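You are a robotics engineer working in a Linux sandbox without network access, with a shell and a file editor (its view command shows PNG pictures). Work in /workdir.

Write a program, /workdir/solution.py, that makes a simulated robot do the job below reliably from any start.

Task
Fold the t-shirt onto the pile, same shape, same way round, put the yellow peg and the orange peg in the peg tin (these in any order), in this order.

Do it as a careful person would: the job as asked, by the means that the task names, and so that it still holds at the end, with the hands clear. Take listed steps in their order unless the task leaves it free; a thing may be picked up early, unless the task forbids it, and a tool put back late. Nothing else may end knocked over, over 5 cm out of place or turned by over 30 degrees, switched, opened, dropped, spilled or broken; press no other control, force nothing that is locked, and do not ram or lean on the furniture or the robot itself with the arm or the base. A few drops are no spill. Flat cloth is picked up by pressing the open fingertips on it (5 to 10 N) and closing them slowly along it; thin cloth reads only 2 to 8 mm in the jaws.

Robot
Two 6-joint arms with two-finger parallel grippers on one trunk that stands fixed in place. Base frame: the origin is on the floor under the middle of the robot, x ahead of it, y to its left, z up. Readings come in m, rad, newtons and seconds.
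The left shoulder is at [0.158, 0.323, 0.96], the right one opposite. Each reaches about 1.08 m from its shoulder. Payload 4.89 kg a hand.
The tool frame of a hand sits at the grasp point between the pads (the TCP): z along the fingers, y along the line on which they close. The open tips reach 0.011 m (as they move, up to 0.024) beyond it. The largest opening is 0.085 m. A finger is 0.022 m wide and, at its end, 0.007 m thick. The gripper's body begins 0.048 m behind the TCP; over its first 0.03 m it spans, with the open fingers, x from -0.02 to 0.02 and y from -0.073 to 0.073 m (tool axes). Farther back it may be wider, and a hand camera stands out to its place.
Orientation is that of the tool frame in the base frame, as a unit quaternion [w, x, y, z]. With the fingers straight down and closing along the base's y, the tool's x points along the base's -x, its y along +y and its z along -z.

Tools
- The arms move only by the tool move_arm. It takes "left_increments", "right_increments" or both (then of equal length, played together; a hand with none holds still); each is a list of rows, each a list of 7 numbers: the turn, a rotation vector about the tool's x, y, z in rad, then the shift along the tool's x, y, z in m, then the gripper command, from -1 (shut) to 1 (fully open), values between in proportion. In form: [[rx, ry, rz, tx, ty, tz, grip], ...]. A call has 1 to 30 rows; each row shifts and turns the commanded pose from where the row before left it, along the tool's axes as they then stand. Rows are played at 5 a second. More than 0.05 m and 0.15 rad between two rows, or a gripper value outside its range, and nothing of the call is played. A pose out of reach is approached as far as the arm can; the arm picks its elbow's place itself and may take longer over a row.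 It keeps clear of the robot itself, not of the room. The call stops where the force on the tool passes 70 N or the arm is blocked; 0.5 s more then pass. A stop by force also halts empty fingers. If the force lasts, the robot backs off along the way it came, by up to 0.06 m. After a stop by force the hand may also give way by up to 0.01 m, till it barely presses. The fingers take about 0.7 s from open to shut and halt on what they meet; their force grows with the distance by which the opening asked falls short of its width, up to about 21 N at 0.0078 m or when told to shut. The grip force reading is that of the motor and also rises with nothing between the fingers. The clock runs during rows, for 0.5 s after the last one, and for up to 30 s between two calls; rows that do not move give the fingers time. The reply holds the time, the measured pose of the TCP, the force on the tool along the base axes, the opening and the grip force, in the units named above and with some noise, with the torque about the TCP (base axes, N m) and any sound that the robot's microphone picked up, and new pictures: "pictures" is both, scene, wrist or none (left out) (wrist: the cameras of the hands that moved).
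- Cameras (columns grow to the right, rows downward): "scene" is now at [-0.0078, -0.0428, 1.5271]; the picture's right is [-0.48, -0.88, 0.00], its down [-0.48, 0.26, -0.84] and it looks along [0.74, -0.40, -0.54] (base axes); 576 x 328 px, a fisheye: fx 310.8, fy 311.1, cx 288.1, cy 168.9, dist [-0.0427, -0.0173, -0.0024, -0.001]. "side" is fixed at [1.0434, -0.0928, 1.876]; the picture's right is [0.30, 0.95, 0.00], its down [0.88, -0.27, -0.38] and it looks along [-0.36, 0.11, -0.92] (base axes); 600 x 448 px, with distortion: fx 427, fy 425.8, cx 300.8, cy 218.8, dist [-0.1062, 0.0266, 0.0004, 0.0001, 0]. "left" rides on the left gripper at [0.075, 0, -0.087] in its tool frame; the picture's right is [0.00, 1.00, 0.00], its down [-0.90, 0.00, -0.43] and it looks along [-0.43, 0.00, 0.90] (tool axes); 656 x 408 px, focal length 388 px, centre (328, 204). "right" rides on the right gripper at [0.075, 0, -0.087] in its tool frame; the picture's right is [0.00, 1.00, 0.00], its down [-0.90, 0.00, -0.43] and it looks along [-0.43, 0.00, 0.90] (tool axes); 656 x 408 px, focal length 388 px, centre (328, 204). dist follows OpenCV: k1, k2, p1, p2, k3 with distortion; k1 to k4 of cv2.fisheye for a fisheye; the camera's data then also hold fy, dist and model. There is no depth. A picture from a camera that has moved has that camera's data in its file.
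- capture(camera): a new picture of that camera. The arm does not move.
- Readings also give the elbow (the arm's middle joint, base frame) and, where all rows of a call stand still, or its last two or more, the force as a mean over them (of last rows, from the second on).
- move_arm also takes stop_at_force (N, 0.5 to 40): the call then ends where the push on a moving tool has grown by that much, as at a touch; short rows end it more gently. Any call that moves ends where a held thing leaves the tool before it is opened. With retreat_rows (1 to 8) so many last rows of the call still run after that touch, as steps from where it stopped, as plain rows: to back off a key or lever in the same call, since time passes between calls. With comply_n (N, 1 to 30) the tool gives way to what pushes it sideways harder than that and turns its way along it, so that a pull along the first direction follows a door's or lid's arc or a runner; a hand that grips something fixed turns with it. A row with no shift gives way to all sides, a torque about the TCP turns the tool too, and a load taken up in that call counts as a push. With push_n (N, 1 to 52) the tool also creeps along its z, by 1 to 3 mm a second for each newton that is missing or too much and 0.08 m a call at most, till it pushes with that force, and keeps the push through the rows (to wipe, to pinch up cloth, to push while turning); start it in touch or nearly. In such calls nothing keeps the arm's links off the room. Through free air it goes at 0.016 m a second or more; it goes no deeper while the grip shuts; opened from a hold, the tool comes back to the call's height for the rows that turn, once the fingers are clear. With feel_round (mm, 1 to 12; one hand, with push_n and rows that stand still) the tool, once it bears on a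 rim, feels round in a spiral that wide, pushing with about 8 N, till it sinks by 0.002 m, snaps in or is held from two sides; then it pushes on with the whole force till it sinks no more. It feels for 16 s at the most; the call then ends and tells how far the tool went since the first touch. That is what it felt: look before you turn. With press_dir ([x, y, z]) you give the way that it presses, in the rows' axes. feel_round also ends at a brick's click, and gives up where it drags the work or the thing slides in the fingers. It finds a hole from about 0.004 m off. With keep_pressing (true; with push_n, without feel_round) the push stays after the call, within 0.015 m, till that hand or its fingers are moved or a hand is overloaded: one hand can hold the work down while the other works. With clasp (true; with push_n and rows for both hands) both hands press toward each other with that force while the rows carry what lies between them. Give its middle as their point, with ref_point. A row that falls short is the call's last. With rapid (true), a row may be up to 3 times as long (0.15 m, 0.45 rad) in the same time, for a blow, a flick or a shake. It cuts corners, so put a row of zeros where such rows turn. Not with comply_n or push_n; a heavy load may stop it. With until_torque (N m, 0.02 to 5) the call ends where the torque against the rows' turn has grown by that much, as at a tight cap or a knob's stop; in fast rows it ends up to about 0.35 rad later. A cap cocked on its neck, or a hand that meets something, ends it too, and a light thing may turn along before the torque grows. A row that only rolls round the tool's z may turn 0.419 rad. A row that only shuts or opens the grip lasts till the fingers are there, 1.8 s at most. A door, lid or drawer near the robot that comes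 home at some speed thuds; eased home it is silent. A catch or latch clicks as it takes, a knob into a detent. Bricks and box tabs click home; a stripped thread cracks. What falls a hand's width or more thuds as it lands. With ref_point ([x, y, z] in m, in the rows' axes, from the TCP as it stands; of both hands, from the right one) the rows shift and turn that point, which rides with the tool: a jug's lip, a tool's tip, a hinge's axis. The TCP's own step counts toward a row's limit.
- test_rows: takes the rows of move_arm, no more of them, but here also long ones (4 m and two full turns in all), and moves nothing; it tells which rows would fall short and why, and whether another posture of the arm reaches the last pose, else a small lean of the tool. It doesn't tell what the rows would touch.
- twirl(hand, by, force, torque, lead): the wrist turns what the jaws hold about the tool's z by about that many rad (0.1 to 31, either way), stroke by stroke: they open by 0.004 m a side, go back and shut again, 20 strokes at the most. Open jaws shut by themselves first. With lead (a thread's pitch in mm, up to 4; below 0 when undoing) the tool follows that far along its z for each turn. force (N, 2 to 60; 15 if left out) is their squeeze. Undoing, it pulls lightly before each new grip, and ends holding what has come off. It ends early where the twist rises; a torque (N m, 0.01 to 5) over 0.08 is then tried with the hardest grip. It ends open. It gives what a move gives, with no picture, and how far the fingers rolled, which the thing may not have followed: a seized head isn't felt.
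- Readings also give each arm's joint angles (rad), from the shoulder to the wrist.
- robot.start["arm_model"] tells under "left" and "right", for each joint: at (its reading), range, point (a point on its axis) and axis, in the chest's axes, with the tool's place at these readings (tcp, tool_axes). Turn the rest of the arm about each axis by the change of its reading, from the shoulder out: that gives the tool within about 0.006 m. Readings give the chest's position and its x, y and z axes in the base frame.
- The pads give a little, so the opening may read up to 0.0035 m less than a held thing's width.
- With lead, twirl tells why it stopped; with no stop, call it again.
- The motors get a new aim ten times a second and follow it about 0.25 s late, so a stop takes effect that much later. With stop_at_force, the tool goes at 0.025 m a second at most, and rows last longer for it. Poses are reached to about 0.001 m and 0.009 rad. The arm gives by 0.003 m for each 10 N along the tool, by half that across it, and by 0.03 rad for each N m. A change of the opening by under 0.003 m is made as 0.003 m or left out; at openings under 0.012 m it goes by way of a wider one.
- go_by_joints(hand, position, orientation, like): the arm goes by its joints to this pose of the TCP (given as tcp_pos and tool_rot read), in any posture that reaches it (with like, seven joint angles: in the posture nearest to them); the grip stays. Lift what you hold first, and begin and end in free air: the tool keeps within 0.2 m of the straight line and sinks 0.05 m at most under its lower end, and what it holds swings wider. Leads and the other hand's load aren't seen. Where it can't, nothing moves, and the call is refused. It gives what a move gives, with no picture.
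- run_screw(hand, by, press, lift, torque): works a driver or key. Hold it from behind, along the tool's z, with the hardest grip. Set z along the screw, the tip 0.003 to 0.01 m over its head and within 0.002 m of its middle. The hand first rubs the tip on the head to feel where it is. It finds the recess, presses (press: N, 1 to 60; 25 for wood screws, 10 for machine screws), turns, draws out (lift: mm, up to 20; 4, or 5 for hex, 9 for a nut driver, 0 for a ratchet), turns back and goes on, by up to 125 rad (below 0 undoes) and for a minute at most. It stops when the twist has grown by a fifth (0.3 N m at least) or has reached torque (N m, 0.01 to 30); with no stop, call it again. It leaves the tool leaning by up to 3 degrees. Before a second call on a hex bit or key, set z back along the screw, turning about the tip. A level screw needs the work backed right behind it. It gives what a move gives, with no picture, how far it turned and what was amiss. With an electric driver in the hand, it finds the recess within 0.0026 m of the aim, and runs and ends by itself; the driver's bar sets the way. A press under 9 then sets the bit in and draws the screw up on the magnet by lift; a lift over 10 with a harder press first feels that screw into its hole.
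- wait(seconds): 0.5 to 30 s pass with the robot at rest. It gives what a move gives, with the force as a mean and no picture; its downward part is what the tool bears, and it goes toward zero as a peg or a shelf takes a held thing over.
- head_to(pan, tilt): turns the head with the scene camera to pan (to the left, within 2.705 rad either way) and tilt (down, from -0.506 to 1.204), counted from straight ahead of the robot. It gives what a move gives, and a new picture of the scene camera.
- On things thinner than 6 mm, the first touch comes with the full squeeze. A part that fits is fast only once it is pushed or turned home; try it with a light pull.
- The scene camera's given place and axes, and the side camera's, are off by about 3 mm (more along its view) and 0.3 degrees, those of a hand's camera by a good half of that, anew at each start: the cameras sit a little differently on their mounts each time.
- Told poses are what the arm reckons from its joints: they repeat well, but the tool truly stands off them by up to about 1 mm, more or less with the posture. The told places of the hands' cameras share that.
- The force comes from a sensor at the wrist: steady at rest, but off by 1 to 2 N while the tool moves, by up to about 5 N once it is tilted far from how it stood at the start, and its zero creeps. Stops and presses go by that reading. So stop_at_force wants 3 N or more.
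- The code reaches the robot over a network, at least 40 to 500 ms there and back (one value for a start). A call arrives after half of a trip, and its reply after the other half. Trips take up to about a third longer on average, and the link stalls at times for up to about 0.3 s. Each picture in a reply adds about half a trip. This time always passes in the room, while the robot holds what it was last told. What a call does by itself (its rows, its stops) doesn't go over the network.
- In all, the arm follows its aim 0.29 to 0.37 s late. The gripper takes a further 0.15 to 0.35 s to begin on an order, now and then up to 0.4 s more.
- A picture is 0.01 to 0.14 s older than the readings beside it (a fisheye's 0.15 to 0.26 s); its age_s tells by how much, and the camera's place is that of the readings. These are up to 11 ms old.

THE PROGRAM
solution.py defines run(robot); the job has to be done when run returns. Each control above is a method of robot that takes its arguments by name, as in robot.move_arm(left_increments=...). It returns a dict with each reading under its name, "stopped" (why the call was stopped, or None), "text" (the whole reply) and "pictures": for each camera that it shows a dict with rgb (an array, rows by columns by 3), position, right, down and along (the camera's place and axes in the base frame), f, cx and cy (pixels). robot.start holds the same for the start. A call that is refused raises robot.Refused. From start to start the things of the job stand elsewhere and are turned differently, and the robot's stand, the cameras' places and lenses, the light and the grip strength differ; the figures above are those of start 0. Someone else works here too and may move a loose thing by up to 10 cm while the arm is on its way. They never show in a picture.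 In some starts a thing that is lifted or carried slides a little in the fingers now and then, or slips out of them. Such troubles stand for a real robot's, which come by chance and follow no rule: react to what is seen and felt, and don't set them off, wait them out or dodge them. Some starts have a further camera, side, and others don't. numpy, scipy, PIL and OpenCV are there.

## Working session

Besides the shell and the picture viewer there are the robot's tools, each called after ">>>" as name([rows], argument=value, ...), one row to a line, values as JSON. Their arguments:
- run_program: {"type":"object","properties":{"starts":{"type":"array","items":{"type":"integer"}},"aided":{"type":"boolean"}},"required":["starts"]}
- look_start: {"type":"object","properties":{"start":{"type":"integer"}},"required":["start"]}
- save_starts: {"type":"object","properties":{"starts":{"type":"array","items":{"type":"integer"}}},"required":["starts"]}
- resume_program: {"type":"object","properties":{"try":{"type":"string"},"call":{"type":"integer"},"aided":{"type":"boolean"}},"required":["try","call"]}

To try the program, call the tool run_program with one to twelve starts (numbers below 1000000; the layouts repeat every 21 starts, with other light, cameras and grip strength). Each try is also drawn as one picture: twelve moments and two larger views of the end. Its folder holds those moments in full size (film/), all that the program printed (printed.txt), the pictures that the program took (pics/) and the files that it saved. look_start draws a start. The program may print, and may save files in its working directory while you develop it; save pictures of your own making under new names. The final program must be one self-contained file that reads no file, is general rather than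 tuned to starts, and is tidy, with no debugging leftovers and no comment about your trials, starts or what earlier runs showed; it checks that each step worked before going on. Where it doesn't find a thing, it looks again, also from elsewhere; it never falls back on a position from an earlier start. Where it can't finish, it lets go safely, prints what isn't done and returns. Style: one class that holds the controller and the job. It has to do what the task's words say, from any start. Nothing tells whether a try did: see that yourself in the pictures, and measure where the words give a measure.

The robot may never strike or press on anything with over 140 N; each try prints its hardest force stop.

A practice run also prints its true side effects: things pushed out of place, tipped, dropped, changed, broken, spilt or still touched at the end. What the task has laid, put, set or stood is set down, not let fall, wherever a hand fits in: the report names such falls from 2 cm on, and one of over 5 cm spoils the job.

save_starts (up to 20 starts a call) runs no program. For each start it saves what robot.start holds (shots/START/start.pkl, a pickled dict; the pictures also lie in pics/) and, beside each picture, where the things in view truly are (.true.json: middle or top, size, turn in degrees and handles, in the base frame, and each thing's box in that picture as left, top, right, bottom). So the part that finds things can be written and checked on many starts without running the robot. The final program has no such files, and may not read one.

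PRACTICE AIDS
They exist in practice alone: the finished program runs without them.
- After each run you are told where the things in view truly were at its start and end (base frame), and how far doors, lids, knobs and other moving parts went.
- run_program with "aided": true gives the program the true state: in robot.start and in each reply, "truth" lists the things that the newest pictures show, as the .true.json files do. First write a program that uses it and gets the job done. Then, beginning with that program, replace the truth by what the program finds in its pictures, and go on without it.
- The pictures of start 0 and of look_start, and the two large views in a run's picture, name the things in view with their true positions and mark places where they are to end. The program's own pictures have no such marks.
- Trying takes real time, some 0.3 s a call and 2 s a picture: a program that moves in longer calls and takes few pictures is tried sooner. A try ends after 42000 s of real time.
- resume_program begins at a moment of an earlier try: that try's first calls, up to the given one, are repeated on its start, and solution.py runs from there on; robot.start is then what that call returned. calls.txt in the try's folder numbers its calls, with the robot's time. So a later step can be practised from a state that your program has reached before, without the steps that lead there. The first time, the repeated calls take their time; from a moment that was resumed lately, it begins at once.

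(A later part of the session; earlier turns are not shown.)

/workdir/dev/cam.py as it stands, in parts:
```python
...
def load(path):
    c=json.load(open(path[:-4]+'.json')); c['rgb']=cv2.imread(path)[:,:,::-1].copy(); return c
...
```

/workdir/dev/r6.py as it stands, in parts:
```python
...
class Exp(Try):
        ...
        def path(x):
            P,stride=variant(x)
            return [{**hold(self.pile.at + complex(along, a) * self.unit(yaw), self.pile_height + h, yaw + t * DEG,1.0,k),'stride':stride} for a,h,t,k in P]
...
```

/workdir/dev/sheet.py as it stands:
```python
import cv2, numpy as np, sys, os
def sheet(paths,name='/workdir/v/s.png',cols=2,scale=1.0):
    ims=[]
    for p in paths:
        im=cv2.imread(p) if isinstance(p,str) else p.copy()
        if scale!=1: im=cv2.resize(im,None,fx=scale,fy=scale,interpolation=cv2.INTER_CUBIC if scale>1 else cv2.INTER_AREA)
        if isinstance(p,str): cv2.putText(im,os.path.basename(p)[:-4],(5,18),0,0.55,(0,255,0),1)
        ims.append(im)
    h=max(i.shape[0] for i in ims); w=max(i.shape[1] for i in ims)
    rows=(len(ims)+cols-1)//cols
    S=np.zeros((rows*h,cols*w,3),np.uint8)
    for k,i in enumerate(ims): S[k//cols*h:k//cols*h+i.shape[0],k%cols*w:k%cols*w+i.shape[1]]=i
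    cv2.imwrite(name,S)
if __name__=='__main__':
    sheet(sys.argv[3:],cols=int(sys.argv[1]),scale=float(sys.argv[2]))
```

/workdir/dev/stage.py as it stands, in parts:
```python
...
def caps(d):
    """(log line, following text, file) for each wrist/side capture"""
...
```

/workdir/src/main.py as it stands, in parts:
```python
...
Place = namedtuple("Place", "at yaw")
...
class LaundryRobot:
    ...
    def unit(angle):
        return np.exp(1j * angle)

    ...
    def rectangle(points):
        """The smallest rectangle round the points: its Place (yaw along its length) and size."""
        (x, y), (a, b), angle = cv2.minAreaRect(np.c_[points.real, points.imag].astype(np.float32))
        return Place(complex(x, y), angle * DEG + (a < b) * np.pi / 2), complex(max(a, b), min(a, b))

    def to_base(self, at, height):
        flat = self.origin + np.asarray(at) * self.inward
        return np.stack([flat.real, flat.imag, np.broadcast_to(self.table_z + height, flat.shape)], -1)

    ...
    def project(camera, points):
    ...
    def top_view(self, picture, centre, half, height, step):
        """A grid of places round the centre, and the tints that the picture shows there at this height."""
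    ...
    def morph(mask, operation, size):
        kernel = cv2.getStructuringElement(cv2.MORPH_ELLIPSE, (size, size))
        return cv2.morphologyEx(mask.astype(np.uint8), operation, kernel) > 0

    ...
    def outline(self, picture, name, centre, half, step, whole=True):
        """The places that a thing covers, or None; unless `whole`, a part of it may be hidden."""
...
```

```bash
cd /workdir; for n in 1 10 12 18 19 20 7 11 16; do echo == $n; grep -E '>> (grip|moved|FAULT|STOP|MOVE|no far)|Not done|Error' runs/020_start$n/printed.txt | cut -c1-110 | sed -E 's/\|[0-9]+\]/]/' | paste -sd' ' | sed -E 's/\[[0-9]+ [0-9.]+\] >> (grip)/\n\1/g; s/\[[0-9]+ [0-9.]+\] >> //g'; done; tail -qn1 runs/020_*/printed.txt | cut -c1-200 | sort | uniq -c
```

```text
== 1

grip (0.068, 0.08) lean 0 skew -90 dist 0.635 moved yellow peg 0.077+0.267j -> 0.475+0.313j True no far spot 
grip (0.068, 0.08) lean 27 skew -90 dist 1.014 moved yellow peg 0.470+0.315j -> 0.370+0.320j True FAULT peg 0.022j 
grip (0.009, 0.026) lean 0 skew 0 dist 0.894 moved yellow peg 0.350+0.325j -> 0.086+0.109j False 
grip (0.009, 0.026) lean 0 skew 0 dist 0.905 moved yellow peg 0.360+0.322j -> 0.086+0.109j True 
grip (0.009, 0.026) lean 24 skew 0 dist 1.005 moved orange peg 0.431+0.157j -> 0.340+0.170j True FAULT tin (-0-0.026j) 
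grip (0.009, 0.026) lean 3 skew 0 dist 0.918 moved orange peg 0.345+0.172j -> 0.133+0.066j True 
grip (0.009, 0.026) lean 0 skew 0 dist 0.768 STOPPED stopped in row 6 (left hand): the held thing left the tool; the commanded pose is no MOVE FELL SHORT move moved orange peg 0.157+0.095j -> 0.108+0.069j False
== 10

grip (0.068, 0.08) lean 0 skew -90 dist 0.798 moved yellow peg 0.250+0.519j -> 0.493+0.548j True 
grip (0.068, 0.08) lean 0 skew -90 dist 0.846 moved orange peg 0.295+0.299j -> 0.483+0.276j True 
grip (0.068, 0.08) lean 45 skew -90 dist 1.050 moved yellow peg 0.500+0.546j -> 0.400+0.540j True FAULT peg 0.035 
grip (0.009, 0.026) lean 21 skew 15 dist 0.955 moved yellow peg 0.409+0.504j -> 0.143+0.401j True 
grip (0.068, 0.08) lean 39 skew 90 dist 1.043 moved orange peg 0.490+0.273j -> 0.390+0.280j True FAULT tin 0.1 
grip (0.009, 0.026) lean 18 skew -10 dist 0.945 moved orange peg 0.393+0.279j -> 0.157+0.470j True 
grip (0.009, 0.026) lean 0 skew 0 dist 0.704 moved orange peg 0.156+0.512j -> 0.178+0.368j True
== 12

grip (0.068, 0.08) lean 0 skew -90 dist 0.672 moved yellow peg 0.128+0.374j -> 0.475+0.349j True 
grip (0.068, 0.08) lean 0 skew -90 dist 0.828 moved orange peg 0.268+0.247j -> 0.474+0.186j True 
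grip (0.068, 0.08) lean 30 skew -90 dist 1.021 moved yellow peg 0.476+0.350j -> 0.370+0.350j True FAULT peg (-0-0.018j) 
grip (0.009, 0.026) lean 12 skew -15 dist 0.931 moved yellow peg 0.386+0.348j -> 0.066+0.229j True 
grip (0.068, 0.08) lean 39 skew 90 dist 1.043 moved orange peg 0.474+0.187j -> 0.380+0.230j True FAULT tin -0.035 
grip (0.009, 0.026) lean 18 skew -20 dist 0.940 moved orange peg 0.378+0.232j -> 0.111+0.169j True
== 18

grip (0.068, 0.08) lean 0 skew -90 dist 0.688 moved yellow peg 0.099+0.159j -> 0.429+0.029j True 
grip (0.068, 0.08) lean 0 skew -90 dist 0.905 moved orange peg 0.364+0.340j -> 0.493+0.329j True 
grip (0.068, 0.08) lean 39 skew -90 dist 1.045 moved yellow peg 0.430+0.027j -> 0.340+0.070j True FAULT peg 0.045 
grip (0.009, 0.026) lean 21 skew -15 dist 0.951 moved yellow peg 0.361+0.109j -> 0.189+0.141j True 
grip (0.068, 0.08) lean 33 skew 90 dist 1.034 moved orange peg 0.492+0.328j -> 0.390+0.330j True FAULT tin (0.05+0.04j) 
grip (0.009, 0.026) lean 15 skew -15 dist 0.931 moved orange peg 0.389+0.329j -> 0.167+0.149j True
== 19

grip (0.068, 0.08) lean 3 skew -90 dist 0.918 moved yellow peg 0.370+0.297j -> 0.470+0.278j True 
grip (0.068, 0.08) lean 0 skew 90 dist 0.867 moved orange peg 0.174+0.072j -> 0.406-0.021j True 
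grip (0.009, 0.026) lean 36 skew 35 dist 1.015 moved yellow peg 0.465+0.279j -> 0.370+0.320j True FAULT peg 0.022j 
grip (0.009, 0.026) lean 6 skew 0 dist 0.931 moved yellow peg 0.387+0.332j -> 0.057+0.215j False 
grip (0.009, 0.026) lean 3 skew 0 dist 0.922 moved yellow peg 0.377+0.323j -> 0.057+0.215j True 
grip (0.009, 0.026) lean 33 skew -0 dist 1.023 moved orange peg 0.402-0.020j -> 0.310-0.060j True FAULT tin (-0-0.02j) 
grip (0.009, 0.026) lean 3 skew 0 dist 0.925 moved orange peg 0.312-0.061j -> 0.107+0.187j True
== 20

grip (0.068, 0.08) lean 0 skew -90 dist 0.916 moved yellow peg 0.358+0.252j -> 0.474+0.223j True 
grip (0.068, 0.08) lean 15 skew -90 dist 0.952 moved orange peg 0.294+0.047j -> 0.390+0.006j True 
grip (0.068, 0.08) lean 33 skew 90 dist 1.028 moved yellow peg 0.468+0.225j -> 0.370+0.250j True FAULT peg 0.1j 
grip (0.009, 0.026) lean 0 skew 0 dist 0.829 moved yellow peg 0.275+0.278j -> 0.069+0.200j False 
grip (0.009, 0.026) lean 9 skew -10 dist 0.925 FAULT slip moved yellow peg 0.368+0.252j -> 0.069+0.200j False 
grip (0.009, 0.026) lean 0 skew 0 dist 0.793 moved yellow peg 0.227+0.225j -> 0.069+0.199j True 
grip (0.009, 0.026) lean 36 skew -5 dist 1.014 moved orange peg 0.386+0.002j -> 0.300-0.050j True FAULT tin 0.085 
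grip (0.009, 0.026) lean 0 skew 0 dist 0.913 moved orange peg 0.298-0.048j -> 0.104+0.244j True 
grip (0.009, 0.026) lean 0 skew 0 dist 0.678 moved orange peg 0.120+0.274j -> 0.088+0.159j True
== 7
no far spot 
grip (0.068, 0.08) lean 0 skew 90 dist 0.780 moved orange peg 0.176+0.273j -> 0.437+0.294j True 
grip (0.009, 0.026) lean 33 skew 0 dist 1.026 moved yellow peg 0.399+0.147j -> 0.300+0.170j True FAULT peg 0.035 
grip (0.009, 0.026) lean 12 skew 0 dist 0.957 moved yellow peg 0.335+0.175j -> 0.160+0.111j True 
grip (0.068, 0.08) lean 36 skew -90 dist 1.034 STOPPED stopped in row 5 (left hand): the held thing left the tool; the commanded pose is now MOVE FELL SHORT move moved orange peg 0.437+0.294j -> 0.340+0.330j False 
grip (0.068, 0.08) lean 36 skew 90 dist 1.040 moved orange peg 0.445+0.313j -> 0.340+0.310j True FAULT tin (-0-0.026j) 
grip (0.009, 0.026) lean 15 skew 15 dist 0.934 moved orange peg 0.338+0.311j -> 0.213+0.082j True 
grip (0.009, 0.026) lean 0 skew 0 dist 0.873 moved orange peg 0.227+0.111j -> 0.187+0.078j True 
grip (0.009, 0.026) lean 0 skew 0 dist 0.898 moved orange peg 0.253+0.108j -> 0.161+0.046j True
== 11

grip (0.068, 0.08) lean 0 skew 90 dist 0.897 moved yellow peg 0.302+0.327j -> 0.439+0.312j True 
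grip (0.068, 0.08) lean 9 skew -90 dist 0.944 moved orange peg 0.310+0.134j -> 0.380+0.105j True 
grip (0.068, 0.08) lean 36 skew -90 dist 1.035 moved yellow peg 0.439+0.312j -> 0.340+0.330j True FAULT peg (0.06+0.05j) 
grip (0.009, 0.026) lean 27 skew 30 dist 0.992 moved yellow peg 0.391+0.274j -> 0.128+0.284j False 
grip (0.009, 0.026) lean 15 skew 5 dist 0.930 moved yellow peg 0.336+0.329j -> 0.129+0.284j True 
grip (0.009, 0.026) lean 39 skew -30 dist 1.018 moved orange peg 0.378+0.105j -> 0.280+0.130j True FAULT tin 0.1 
grip (0.009, 0.026) lean 3 skew 0 dist 0.919 moved orange peg 0.282+0.130j -> 0.171+0.339j True 
grip (0.009, 0.026) lean 0 skew 0 dist 0.777 moved orange peg 0.186+0.371j -> 0.147+0.243j True
== 16

grip (0.068, 0.08) lean 0 skew 90 dist 0.869 moved yellow peg 0.252+0.196j -> 0.419+0.150j True 
grip (0.068, 0.08) lean 15 skew 90 dist 0.956 moved orange peg 0.284-0.040j -> 0.350-0.018j True 
grip (0.068, 0.08) lean 36 skew 90 dist 1.041 moved yellow peg 0.418+0.150j -> 0.320+0.170j True FAULT peg 0.045 
grip (0.009, 0.026) lean 18 skew -15 dist 0.938 moved yellow peg 0.328+0.216j -> 0.079+0.171j False 
grip (0.009, 0.026) lean 9 skew 0 dist 0.924 FAULT slip moved yellow peg 0.303+0.175j -> 0.080+0.171j False 
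grip (0.009, 0.026) lean 0 skew 0 dist 0.816 moved yellow peg 0.190+0.176j -> 0.079+0.171j True 
grip (0.009, 0.026) lean 39 skew -5 dist 1.031 moved orange peg 0.359-0.025j -> 0.260-0.050j True FAULT tin -0.035 
grip (0.009, 0.026) lean 6 skew 0 dist 0.933 moved orange peg 0.263-0.050j -> 0.090+0.095j True
     12                                                                                                                                                                                                         
```

```bash
cd /workdir; grep -E '^\[(7[5-9]|8[0-5]) ' runs/020_start14/printed.txt | cut -c1-170; grep -E '^\[(8[0-8]) ' runs/020_start8/printed.txt | cut -c1-170; python - <<'P'
import sys,glob; sys.path.insert(0,'dev')
from stage import caps; from sheet import sheet; import cv2
ims=[]
for n,k in ((2,-1),(10,-1),(18,-1),(1,-1),(14,-5),(8,8),(7,-2),(12,-1),(19,-1)):
    d=f'/workdir/runs/020_start{n}'; L=open(d+'/printed.txt').read().split('\n'); 
    ns=[l.split()[0][1:] for l in L if '>> in tin' in l]; c=[x for x in caps(d) if x[0].split()[0][1:] in ns]
    im=cv2.imread(c[k][2])[20:340,130:530]; im=cv2.convertScaleAbs(im,alpha=1.3); cv2.putText(im,f'{n} {c[k][2][-12:]}',(3,14),0,0.5,(0,255,0),1); ims.append(im)
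sheet(ims,cols=3)
P
```

```text
[75 127.7|439] capture look_at<look_at<inspect left 
[75 127.7|439] >> orange peg 0.196+0.227j 37 true 0.196+0.226j -143
[75 127.7|439] >> grip (0.009, 0.026) lean 0 skew -0 dist 0.762
[76 130.0|447] move_arm carry<move_peg<move_peg 7 R l: 0.197+0.227j z0.008 F[2.7 0.  7.8] o0.0476 r: -0.138-0.421j z0.300 F[-0.9 -0.4  0.3] o0.0848
[77 141.3|505] move_arm moved_with_it<carry<move_peg 5  l: 0.197+0.227j z0.008 F[ 0.5 -1.8  8.9] o0.0296
[78 148.5|539] move_arm carry<move_peg<move_peg 6  l: 0.196+0.228j z0.090 F[ 0.1  0.5 -0.4] o0.0276
[78 148.5|539] >> moved orange peg 0.196+0.227j -> 0.210+0.133j False
[79 150.2|544] move_arm look_at<look_at<inspect 5 R l: 0.193+0.163j z0.200 F[ 0.1  0.6 -0.1] o0.0852 r: -0.136-0.419j z0.300 F[0.1 0.  0.2] o0.0848
[80 150.2|545] capture look_at<look_at<inspect left 
[80 150.2|545] >> tin 0.216+0.164j 38 size 0.140+0.091j true 0.215+0.164j 38
[80 150.2|545] >> in tin orange peg False true 0.196+0.226j -141
[81 151.6|549] move_arm look_at<look_at<inspect 2 R l: 0.170+0.234j z0.201 F[ 0.7 -0.3  0.1] o0.0852 r: -0.137-0.420j z0.300 F[0.6 0.1 0.3] o0.0848
[82 151.6|550] capture look_at<look_at<inspect left 
[82 151.6|550] >> orange peg 0.195+0.228j 39 true 0.196+0.226j -141
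[82 151.6|550] >> grip (0.009, 0.026) lean 0 skew 0 dist 0.761
[83 154.2|558] move_arm carry<move_peg<move_peg 7 R l: 0.197+0.229j z0.007 F[ 2.7 -0.9  6.7] o0.0476 r: -0.137-0.419j z0.300 F[-0.3 -0.2  0.4] o0.0848
[84 165.5|598] move_arm moved_with_it<carry<move_peg 5  l: 0.196+0.229j z0.008 F[-0.3  0.8 10. ] o0.0392
[85 168.1|608] move_arm carry<move_peg<move_peg 6  l: 0.196+0.229j z0.089 F[ 0.3 -0.3 -0.9] o0.0268
[85 168.1|608] >> moved orange peg 0.195+0.228j -> 0.210+0.142j False
[80 155.6|517] move_arm carry<move_peg<move_peg 7 R l: 0.155+0.183j z0.004 F[-0.7  0.3  0.8] o0.0432 r: -0.188-0.420j z0.300 F[0.7 0.4 0.5] o0.0852
[81 158.5|526] move_arm moved_with_it<carry<move_peg 5  l: 0.155+0.183j z0.004 F[-0.5  0.4 -0.1] o0.0152
[82 160.4|534] move_arm moved_with_it<carry<move_peg 5  l: 0.100+0.165j z0.043 F[-0.4  1.2  2.5] o0.0152
[83 161.6|538] move_arm feel<carry<move_peg 1  l: 0.100+0.165j z0.043 F[-0.5  0.3  0.6] o0.0152
[84 163.1|542] move_arm moved_with_it<carry<move_peg 3  l: 0.098+0.185j z0.043 F[-1.   0.2  3.5] o0.0152
[85 164.3|545] move_arm feel<carry<move_peg 1  l: 0.098+0.185j z0.043 F[-0.6 -0.3  1.2] o0.0152
[86 165.8|552] move_arm moved_with_it<carry<move_peg 3  l: 0.092+0.201j z0.043 F[-0.3 -0.1  3.2] o0.0152
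[87 166.9|556] move_arm feel<carry<move_peg 1  l: 0.093+0.201j z0.043 F[-0.8  0.1  0.4] o0.0152
[88 169.2|562] move_arm carry<move_peg<move_peg 5  l: 0.092+0.201j z0.090 F[-0.5  0.1 -0.5] o0.0272
[88 169.2|562] >> moved orange peg 0.155+0.183j -> 0.099+0.166j True
```

View /workdir/v/s.png

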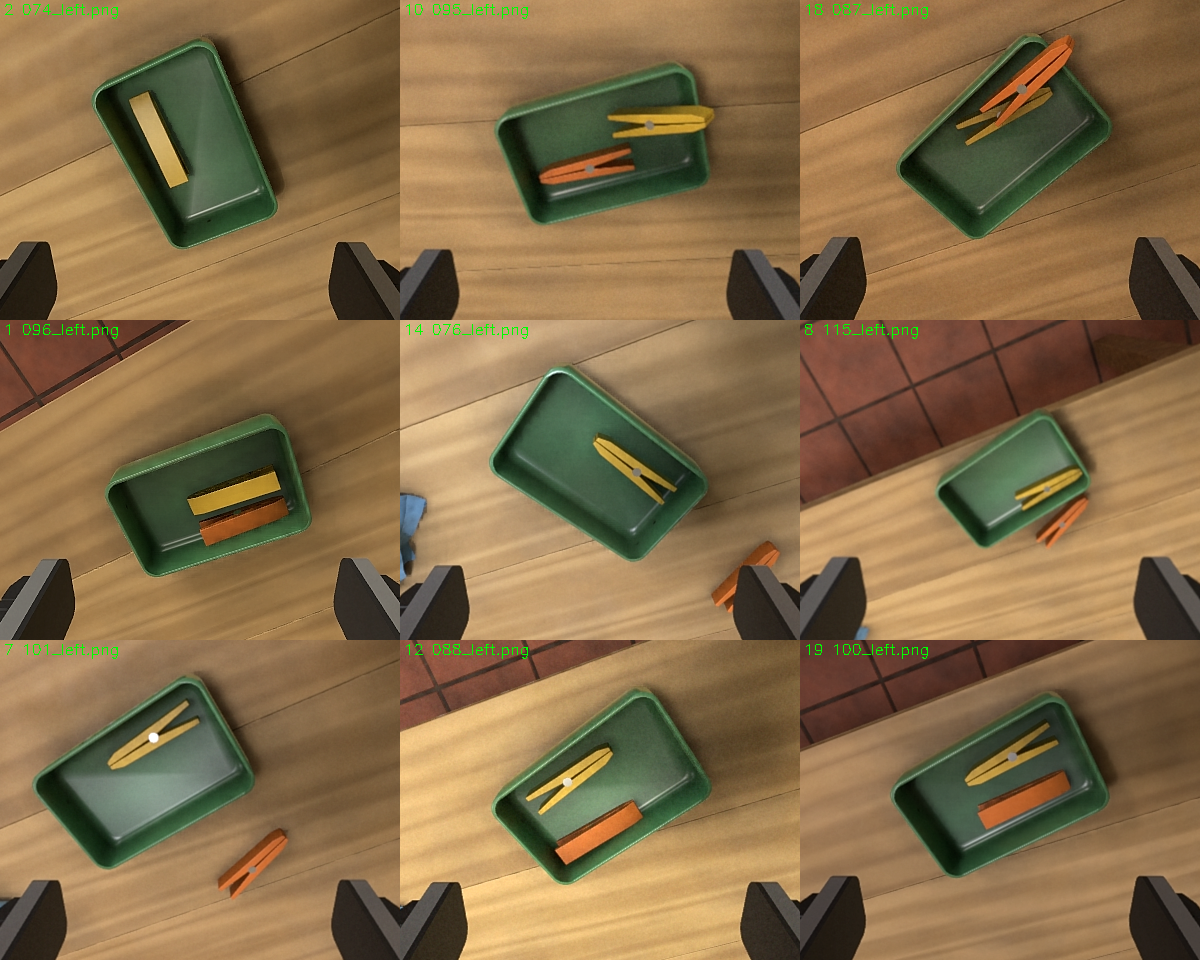

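```bash
cd /workdir; cat > dev/tinpics.py <<'P'
import sys,re,glob; sys.path[:0]=['/workdir/dev','/workdir/src']
import numpy as np, cv2, main as S
from cam import load; from stage import caps
def pic(f): return {k:np.array(v) if isinstance(v,list) else v for k,v in load(f).items()}
class T(S.LaundryRobot):
    def __init__(s): s.table_z=0.74; s.places={}; s.outlines={}; s.table_ends=(-2,2)
def cases(pats):
    for d in sorted(sum((glob.glob('/workdir/runs/'+g) for g in pats),[])):
        L=open(d+'/printed.txt').read().split('\n'); C={x[0].split()[0][1:]:x[2] for x in caps(d)}; t=T()
        for l in L:
            m=re.search(r'>> table \((\S+)\) (\S+)',l)
            if m: t.origin,t.inward=complex(m[1]),np.exp(1j*np.radians(float(m[2])))
            m=re.search(r'>> tin (\S+) (\S+) size (\S+) ?(?:true (\S+) (\S+))?',l)
            if m: tin=S.Place(complex(m[1]),np.radians(float(m[2]))); size=complex(m[3]); tt=m
            m=re.search(r'^\[(\d+) .*>> in tin (\w+ peg) (\w+) ?(?:true (\S+) (\S+))?',l)
            if m: t.picture=pic(C[m[1]]); yield d.split('/')[-1],C[m[1]],t,m[2],tin,size,m[3]=='True',m[4] and complex(m[4]),m[5] and np.radians(float(m[5]))
if __name__=='__main__':
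    for d,f,t,name,tin,size,ok,at,yaw in cases(['020_*','018_*']):
        if at is None or abs(at-tin.at)>0.06: continue
        g,v=t.top_view(t.picture,at,0.05,0.019,0.001); l=(g-at)/t.unit(yaw); m=(abs(l.real)<0.035)&(abs(l.imag)<0.008)&(v[...,0]>-0.25)
        print(d,f[-12:-4],name[:6],ok,m.sum(),'r',np.percentile(v[m,0],[10,50,90]).round(2),'b',np.percentile(v[m,1],[10,50,90]).round(2),'l',np.median(v[m,2]).round(1))
P
python dev/tinpics.py | sort -k3,3 -s
```

```text
018_start21 177_left orange True 1103 r [0.11 0.3  0.4 ] b [-0.55 -0.17 -0.02] l -0.2
018_start27 173_left orange True 1117 r [0.22 0.34 0.45] b [-0.61 -0.26 -0.12] l -0.3
018_start30 57_right orange True 1035 r [0.11 0.35 0.41] b [-0.53 -0.35 -0.16] l -0.6
018_start34 187_left orange True 1010 r [-0.02  0.32  0.39] b [-0.5  -0.19 -0.02] l -0.3
018_start40 156_left orange True 911 r [-0.06  0.3   0.44] b [-0.51 -0.15  0.1 ] l -0.2
018_start44 154_left orange True 1057 r [0.02 0.33 0.39] b [-0.4  -0.24  0.05] l -0.3
018_start45 160_left orange True 1097 r [0.08 0.3  0.38] b [-0.47 -0.17 -0.02] l -0.2
018_start50 174_left orange True 1077 r [0.03 0.31 0.39] b [-0.48 -0.17  0.07] l -0.2
018_start52 144_left orange True 1101 r [0.18 0.33 0.4 ] b [-0.62 -0.28 -0.12] l -0.3
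018_start53 170_left orange True 1105 r [0.13 0.32 0.4 ] b [-0.53 -0.21 -0.06] l -0.3
018_start54 152_left orange True 1064 r [-0.07  0.3   0.4 ] b [-0.41 -0.16  0.18] l -0.2
018_start58 170_left orange True 1096 r [0.08 0.29 0.45] b [-0.47 -0.13  0.01] l -0.2
020_start1 087_left orange False 297 r [-0.1   0.31  0.38] b [-0.62 -0.48 -0.27] l -0.2
020_start1 096_left orange True 1084 r [0.26 0.35 0.36] b [-0.53 -0.44 -0.3 ] l -0.4
020_start10 095_left orange True 1107 r [0.14 0.33 0.41] b [-0.57 -0.27 -0.14] l -0.4
020_start11 103_left orange True 1097 r [0.16 0.33 0.4 ] b [-0.72 -0.25 -0.07] l -0.2
020_start12 088_left orange True 1102 r [0.25 0.34 0.37] b [-0.36 -0.26 -0.17] l -0.3
020_start16 103_left orange True 1112 r [0.27 0.34 0.36] b [-0.27 -0.22 -0.12] l -0.2
020_start18 087_left orange True 1051 r [-0.02  0.34  0.41] b [-0.57 -0.31 -0.03] l -0.2
020_start19 100_left orange True 1083 r [0.15 0.37 0.39] b [-0.46 -0.36 -0.04] l -0.2
020_start20 114_left orange True 1061 r [0.01 0.3  0.35] b [-0.3  -0.14  0.06] l -0.2
020_start7 090_left orange False 492 r [-0.01  0.37  0.39] b [-0.64 -0.58 -0.3 ] l -0.5
020_start7 112_left orange True 1045 r [-0.03  0.31  0.36] b [-0.39 -0.17  0.12] l -0.2
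018_start21 165_left yellow True 967 r [-0.15 -0.02  0.01] b [-0.96 -0.5  -0.27] l -0.2
018_start27 161_left yellow True 1090 r [-0.08 -0.    0.03] b [-1.01 -0.59 -0.4 ] l -0.1
018_start30 45_right yellow True 987 r [-0.09  0.01  0.04] b [-0.87 -0.69 -0.44] l -0.3
018_start34 165_left yellow True 997 r [-0.11 -0.01  0.01] b [-0.84 -0.51 -0.3 ] l -0.1
018_start40 144_left yellow True 812 r [-0.16 -0.03  0.  ] b [-0.7  -0.39 -0.17] l 0.0
018_start44 141_left yellow True 1024 r [-0.11 -0.03 -0.  ] b [-0.67 -0.37 -0.15] l 0.0
018_start45 148_left yellow True 1053 r [-0.11 -0.01  0.02] b [-0.8  -0.5  -0.29] l -0.1
018_start50 162_left yellow True 1008 r [-0.13 -0.03 -0.  ] b [-0.69 -0.38 -0.22] l -0.0
018_start52 132_left yellow True 1052 r [-0.11 -0.02  0.02] b [-0.9  -0.54 -0.37] l 0.0
018_start53 158_left yellow True 1041 r [-0.1  -0.01  0.01] b [-0.89 -0.53 -0.33] l -0.1
018_start54 140_left yellow True 960 r [-0.14 -0.02  0.01] b [-0.68 -0.38 -0.14] l -0.0
018_start58 158_left yellow True 1000 r [-0.15 -0.03  0.02] b [-0.63 -0.42 -0.25] l -0.0
020_start1 057_left yellow True 959 r [-0.14 -0.02  0.01] b [-0.58 -0.4  -0.16] l -0.1
020_start10 054_left yellow True 835 r [-0.14 -0.02  0.01] b [-0.91 -0.66 -0.06] l -0.4
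020_start11 063_left yellow True 1019 r [-0.14 -0.01  0.01] b [-0.99 -0.54 -0.35] l -0.1
020_start12 059_left yellow True 961 r [-0.15 -0.03 -0.01] b [-0.52 -0.31 -0.09] l 0.1
020_start14 063_left yellow True 992 r [-0.11 -0.01  0.01] b [-0.85 -0.55 -0.36] l -0.1
020_start16 074_left yellow True 1021 r [-0.14 -0.01  0.03] b [-0.75 -0.48 -0.29] l -0.1
020_start18 057_left yellow True 960 r [-0.11 -0.01  0.02] b [-0.86 -0.68 -0.37] l 0.1
020_start19 071_left yellow True 973 r [-0.14 -0.02  0.  ] b [-0.66 -0.38 -0.19] l 0.0
020_start2 074_left yellow False 1112 r [-0.09 -0.08 -0.04] b [-0.32 -0.07  0.01] l 0.3
020_start20 074_left yellow True 951 r [-0.14 -0.02 -0.  ] b [-0.68 -0.44 -0.16] l -0.1
020_start7 052_left yellow True 934 r [-0.14 -0.02 -0.  ] b [-0.68 -0.38 -0.22] l -0.0
020_start8 073_left yellow True 931 r [-0.16 -0.02 -0.  ] b [-0.51 -0.36 -0.12] l -0.0
```

```bash
cd /workdir; cat > /tmp/t1.py <<'P'
import sys; sys.path.insert(0,'/workdir/dev')
from tinpics import *
import collections; cnt=collections.Counter()
for d,f,t,name,tin,size,ok,at,yaw in cases(['020_*','018_*','016_*','015_*']):
    pts=t.outline(t.picture,'tin',tin.at,0.22,0.001)
    if pts is None: print(d,f[-12:],'no tin'); continue
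    g,v=t.top_view(t.picture,tin.at,0.22,0.036,0.001)
    inside=np.isin(g,pts)
    r,b=v[...,0],v[...,1]
    warm=(b<0.05)&((r>0.18) if name[0]=='o' else (r>-0.17)&(r<0.13))&(v[...,2]>-2.5)
    peg=g[t.morph(warm&inside,cv2.MORPH_OPEN,3)]
    L=t.rectangle(peg)[1].real if len(peg)>2 else 0
    new=len(peg)>250 and L>0.055; cnt[ok,bool(new)]+=1
    if new!=ok or (new and (len(peg)<450 or L>0.08)) or (not new and len(peg)>100): print(d,f[-12:-4],name,'old',ok,'new',new,len(peg),round(L,3))
print(cnt)
P
python /tmp/t1.py
```

```text
015_start56 178_left orange peg old True new False 0 0
020_start10 054_left yellow peg old True new False 0 0
020_start10 095_left orange peg old True new False 0 0
020_start18 057_left yellow peg old True new False 0 0
020_start18 087_left orange peg old True new False 0 0
020_start2 074_left yellow peg old False new True 1182 0.072
Counter({(False, False): 147, (True, True): 83, (True, False): 5, (False, True): 1})
```

```bash
cd /workdir; python - <<'P'
import sys; sys.path.insert(0,'/workdir/dev')
from tinpics import *; from sheet import sheet
ims=[]
for d,f,t,name,tin,size,ok,at,yaw in cases(['020_start18','015_start56','020_start10']):
    if ok and (d,f[-12:-9]) in (('015_start56','178'),('020_start18','057'),('020_start10','054')):
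        pts=t.outline(t.picture,'tin',tin.at,0.22,0.001)
        im=cv2.imread(f); ims.append(cv2.convertScaleAbs(im[20:340,130:530],alpha=1.3))
        c,r=t.project(t.picture,t.to_base(pts,0.036)); im[r.astype(int),c.astype(int)]=(255,0,255); ims.append(im[20:340,130:530])
sheet(ims,cols=2)
P
```

```text
(no output)
```

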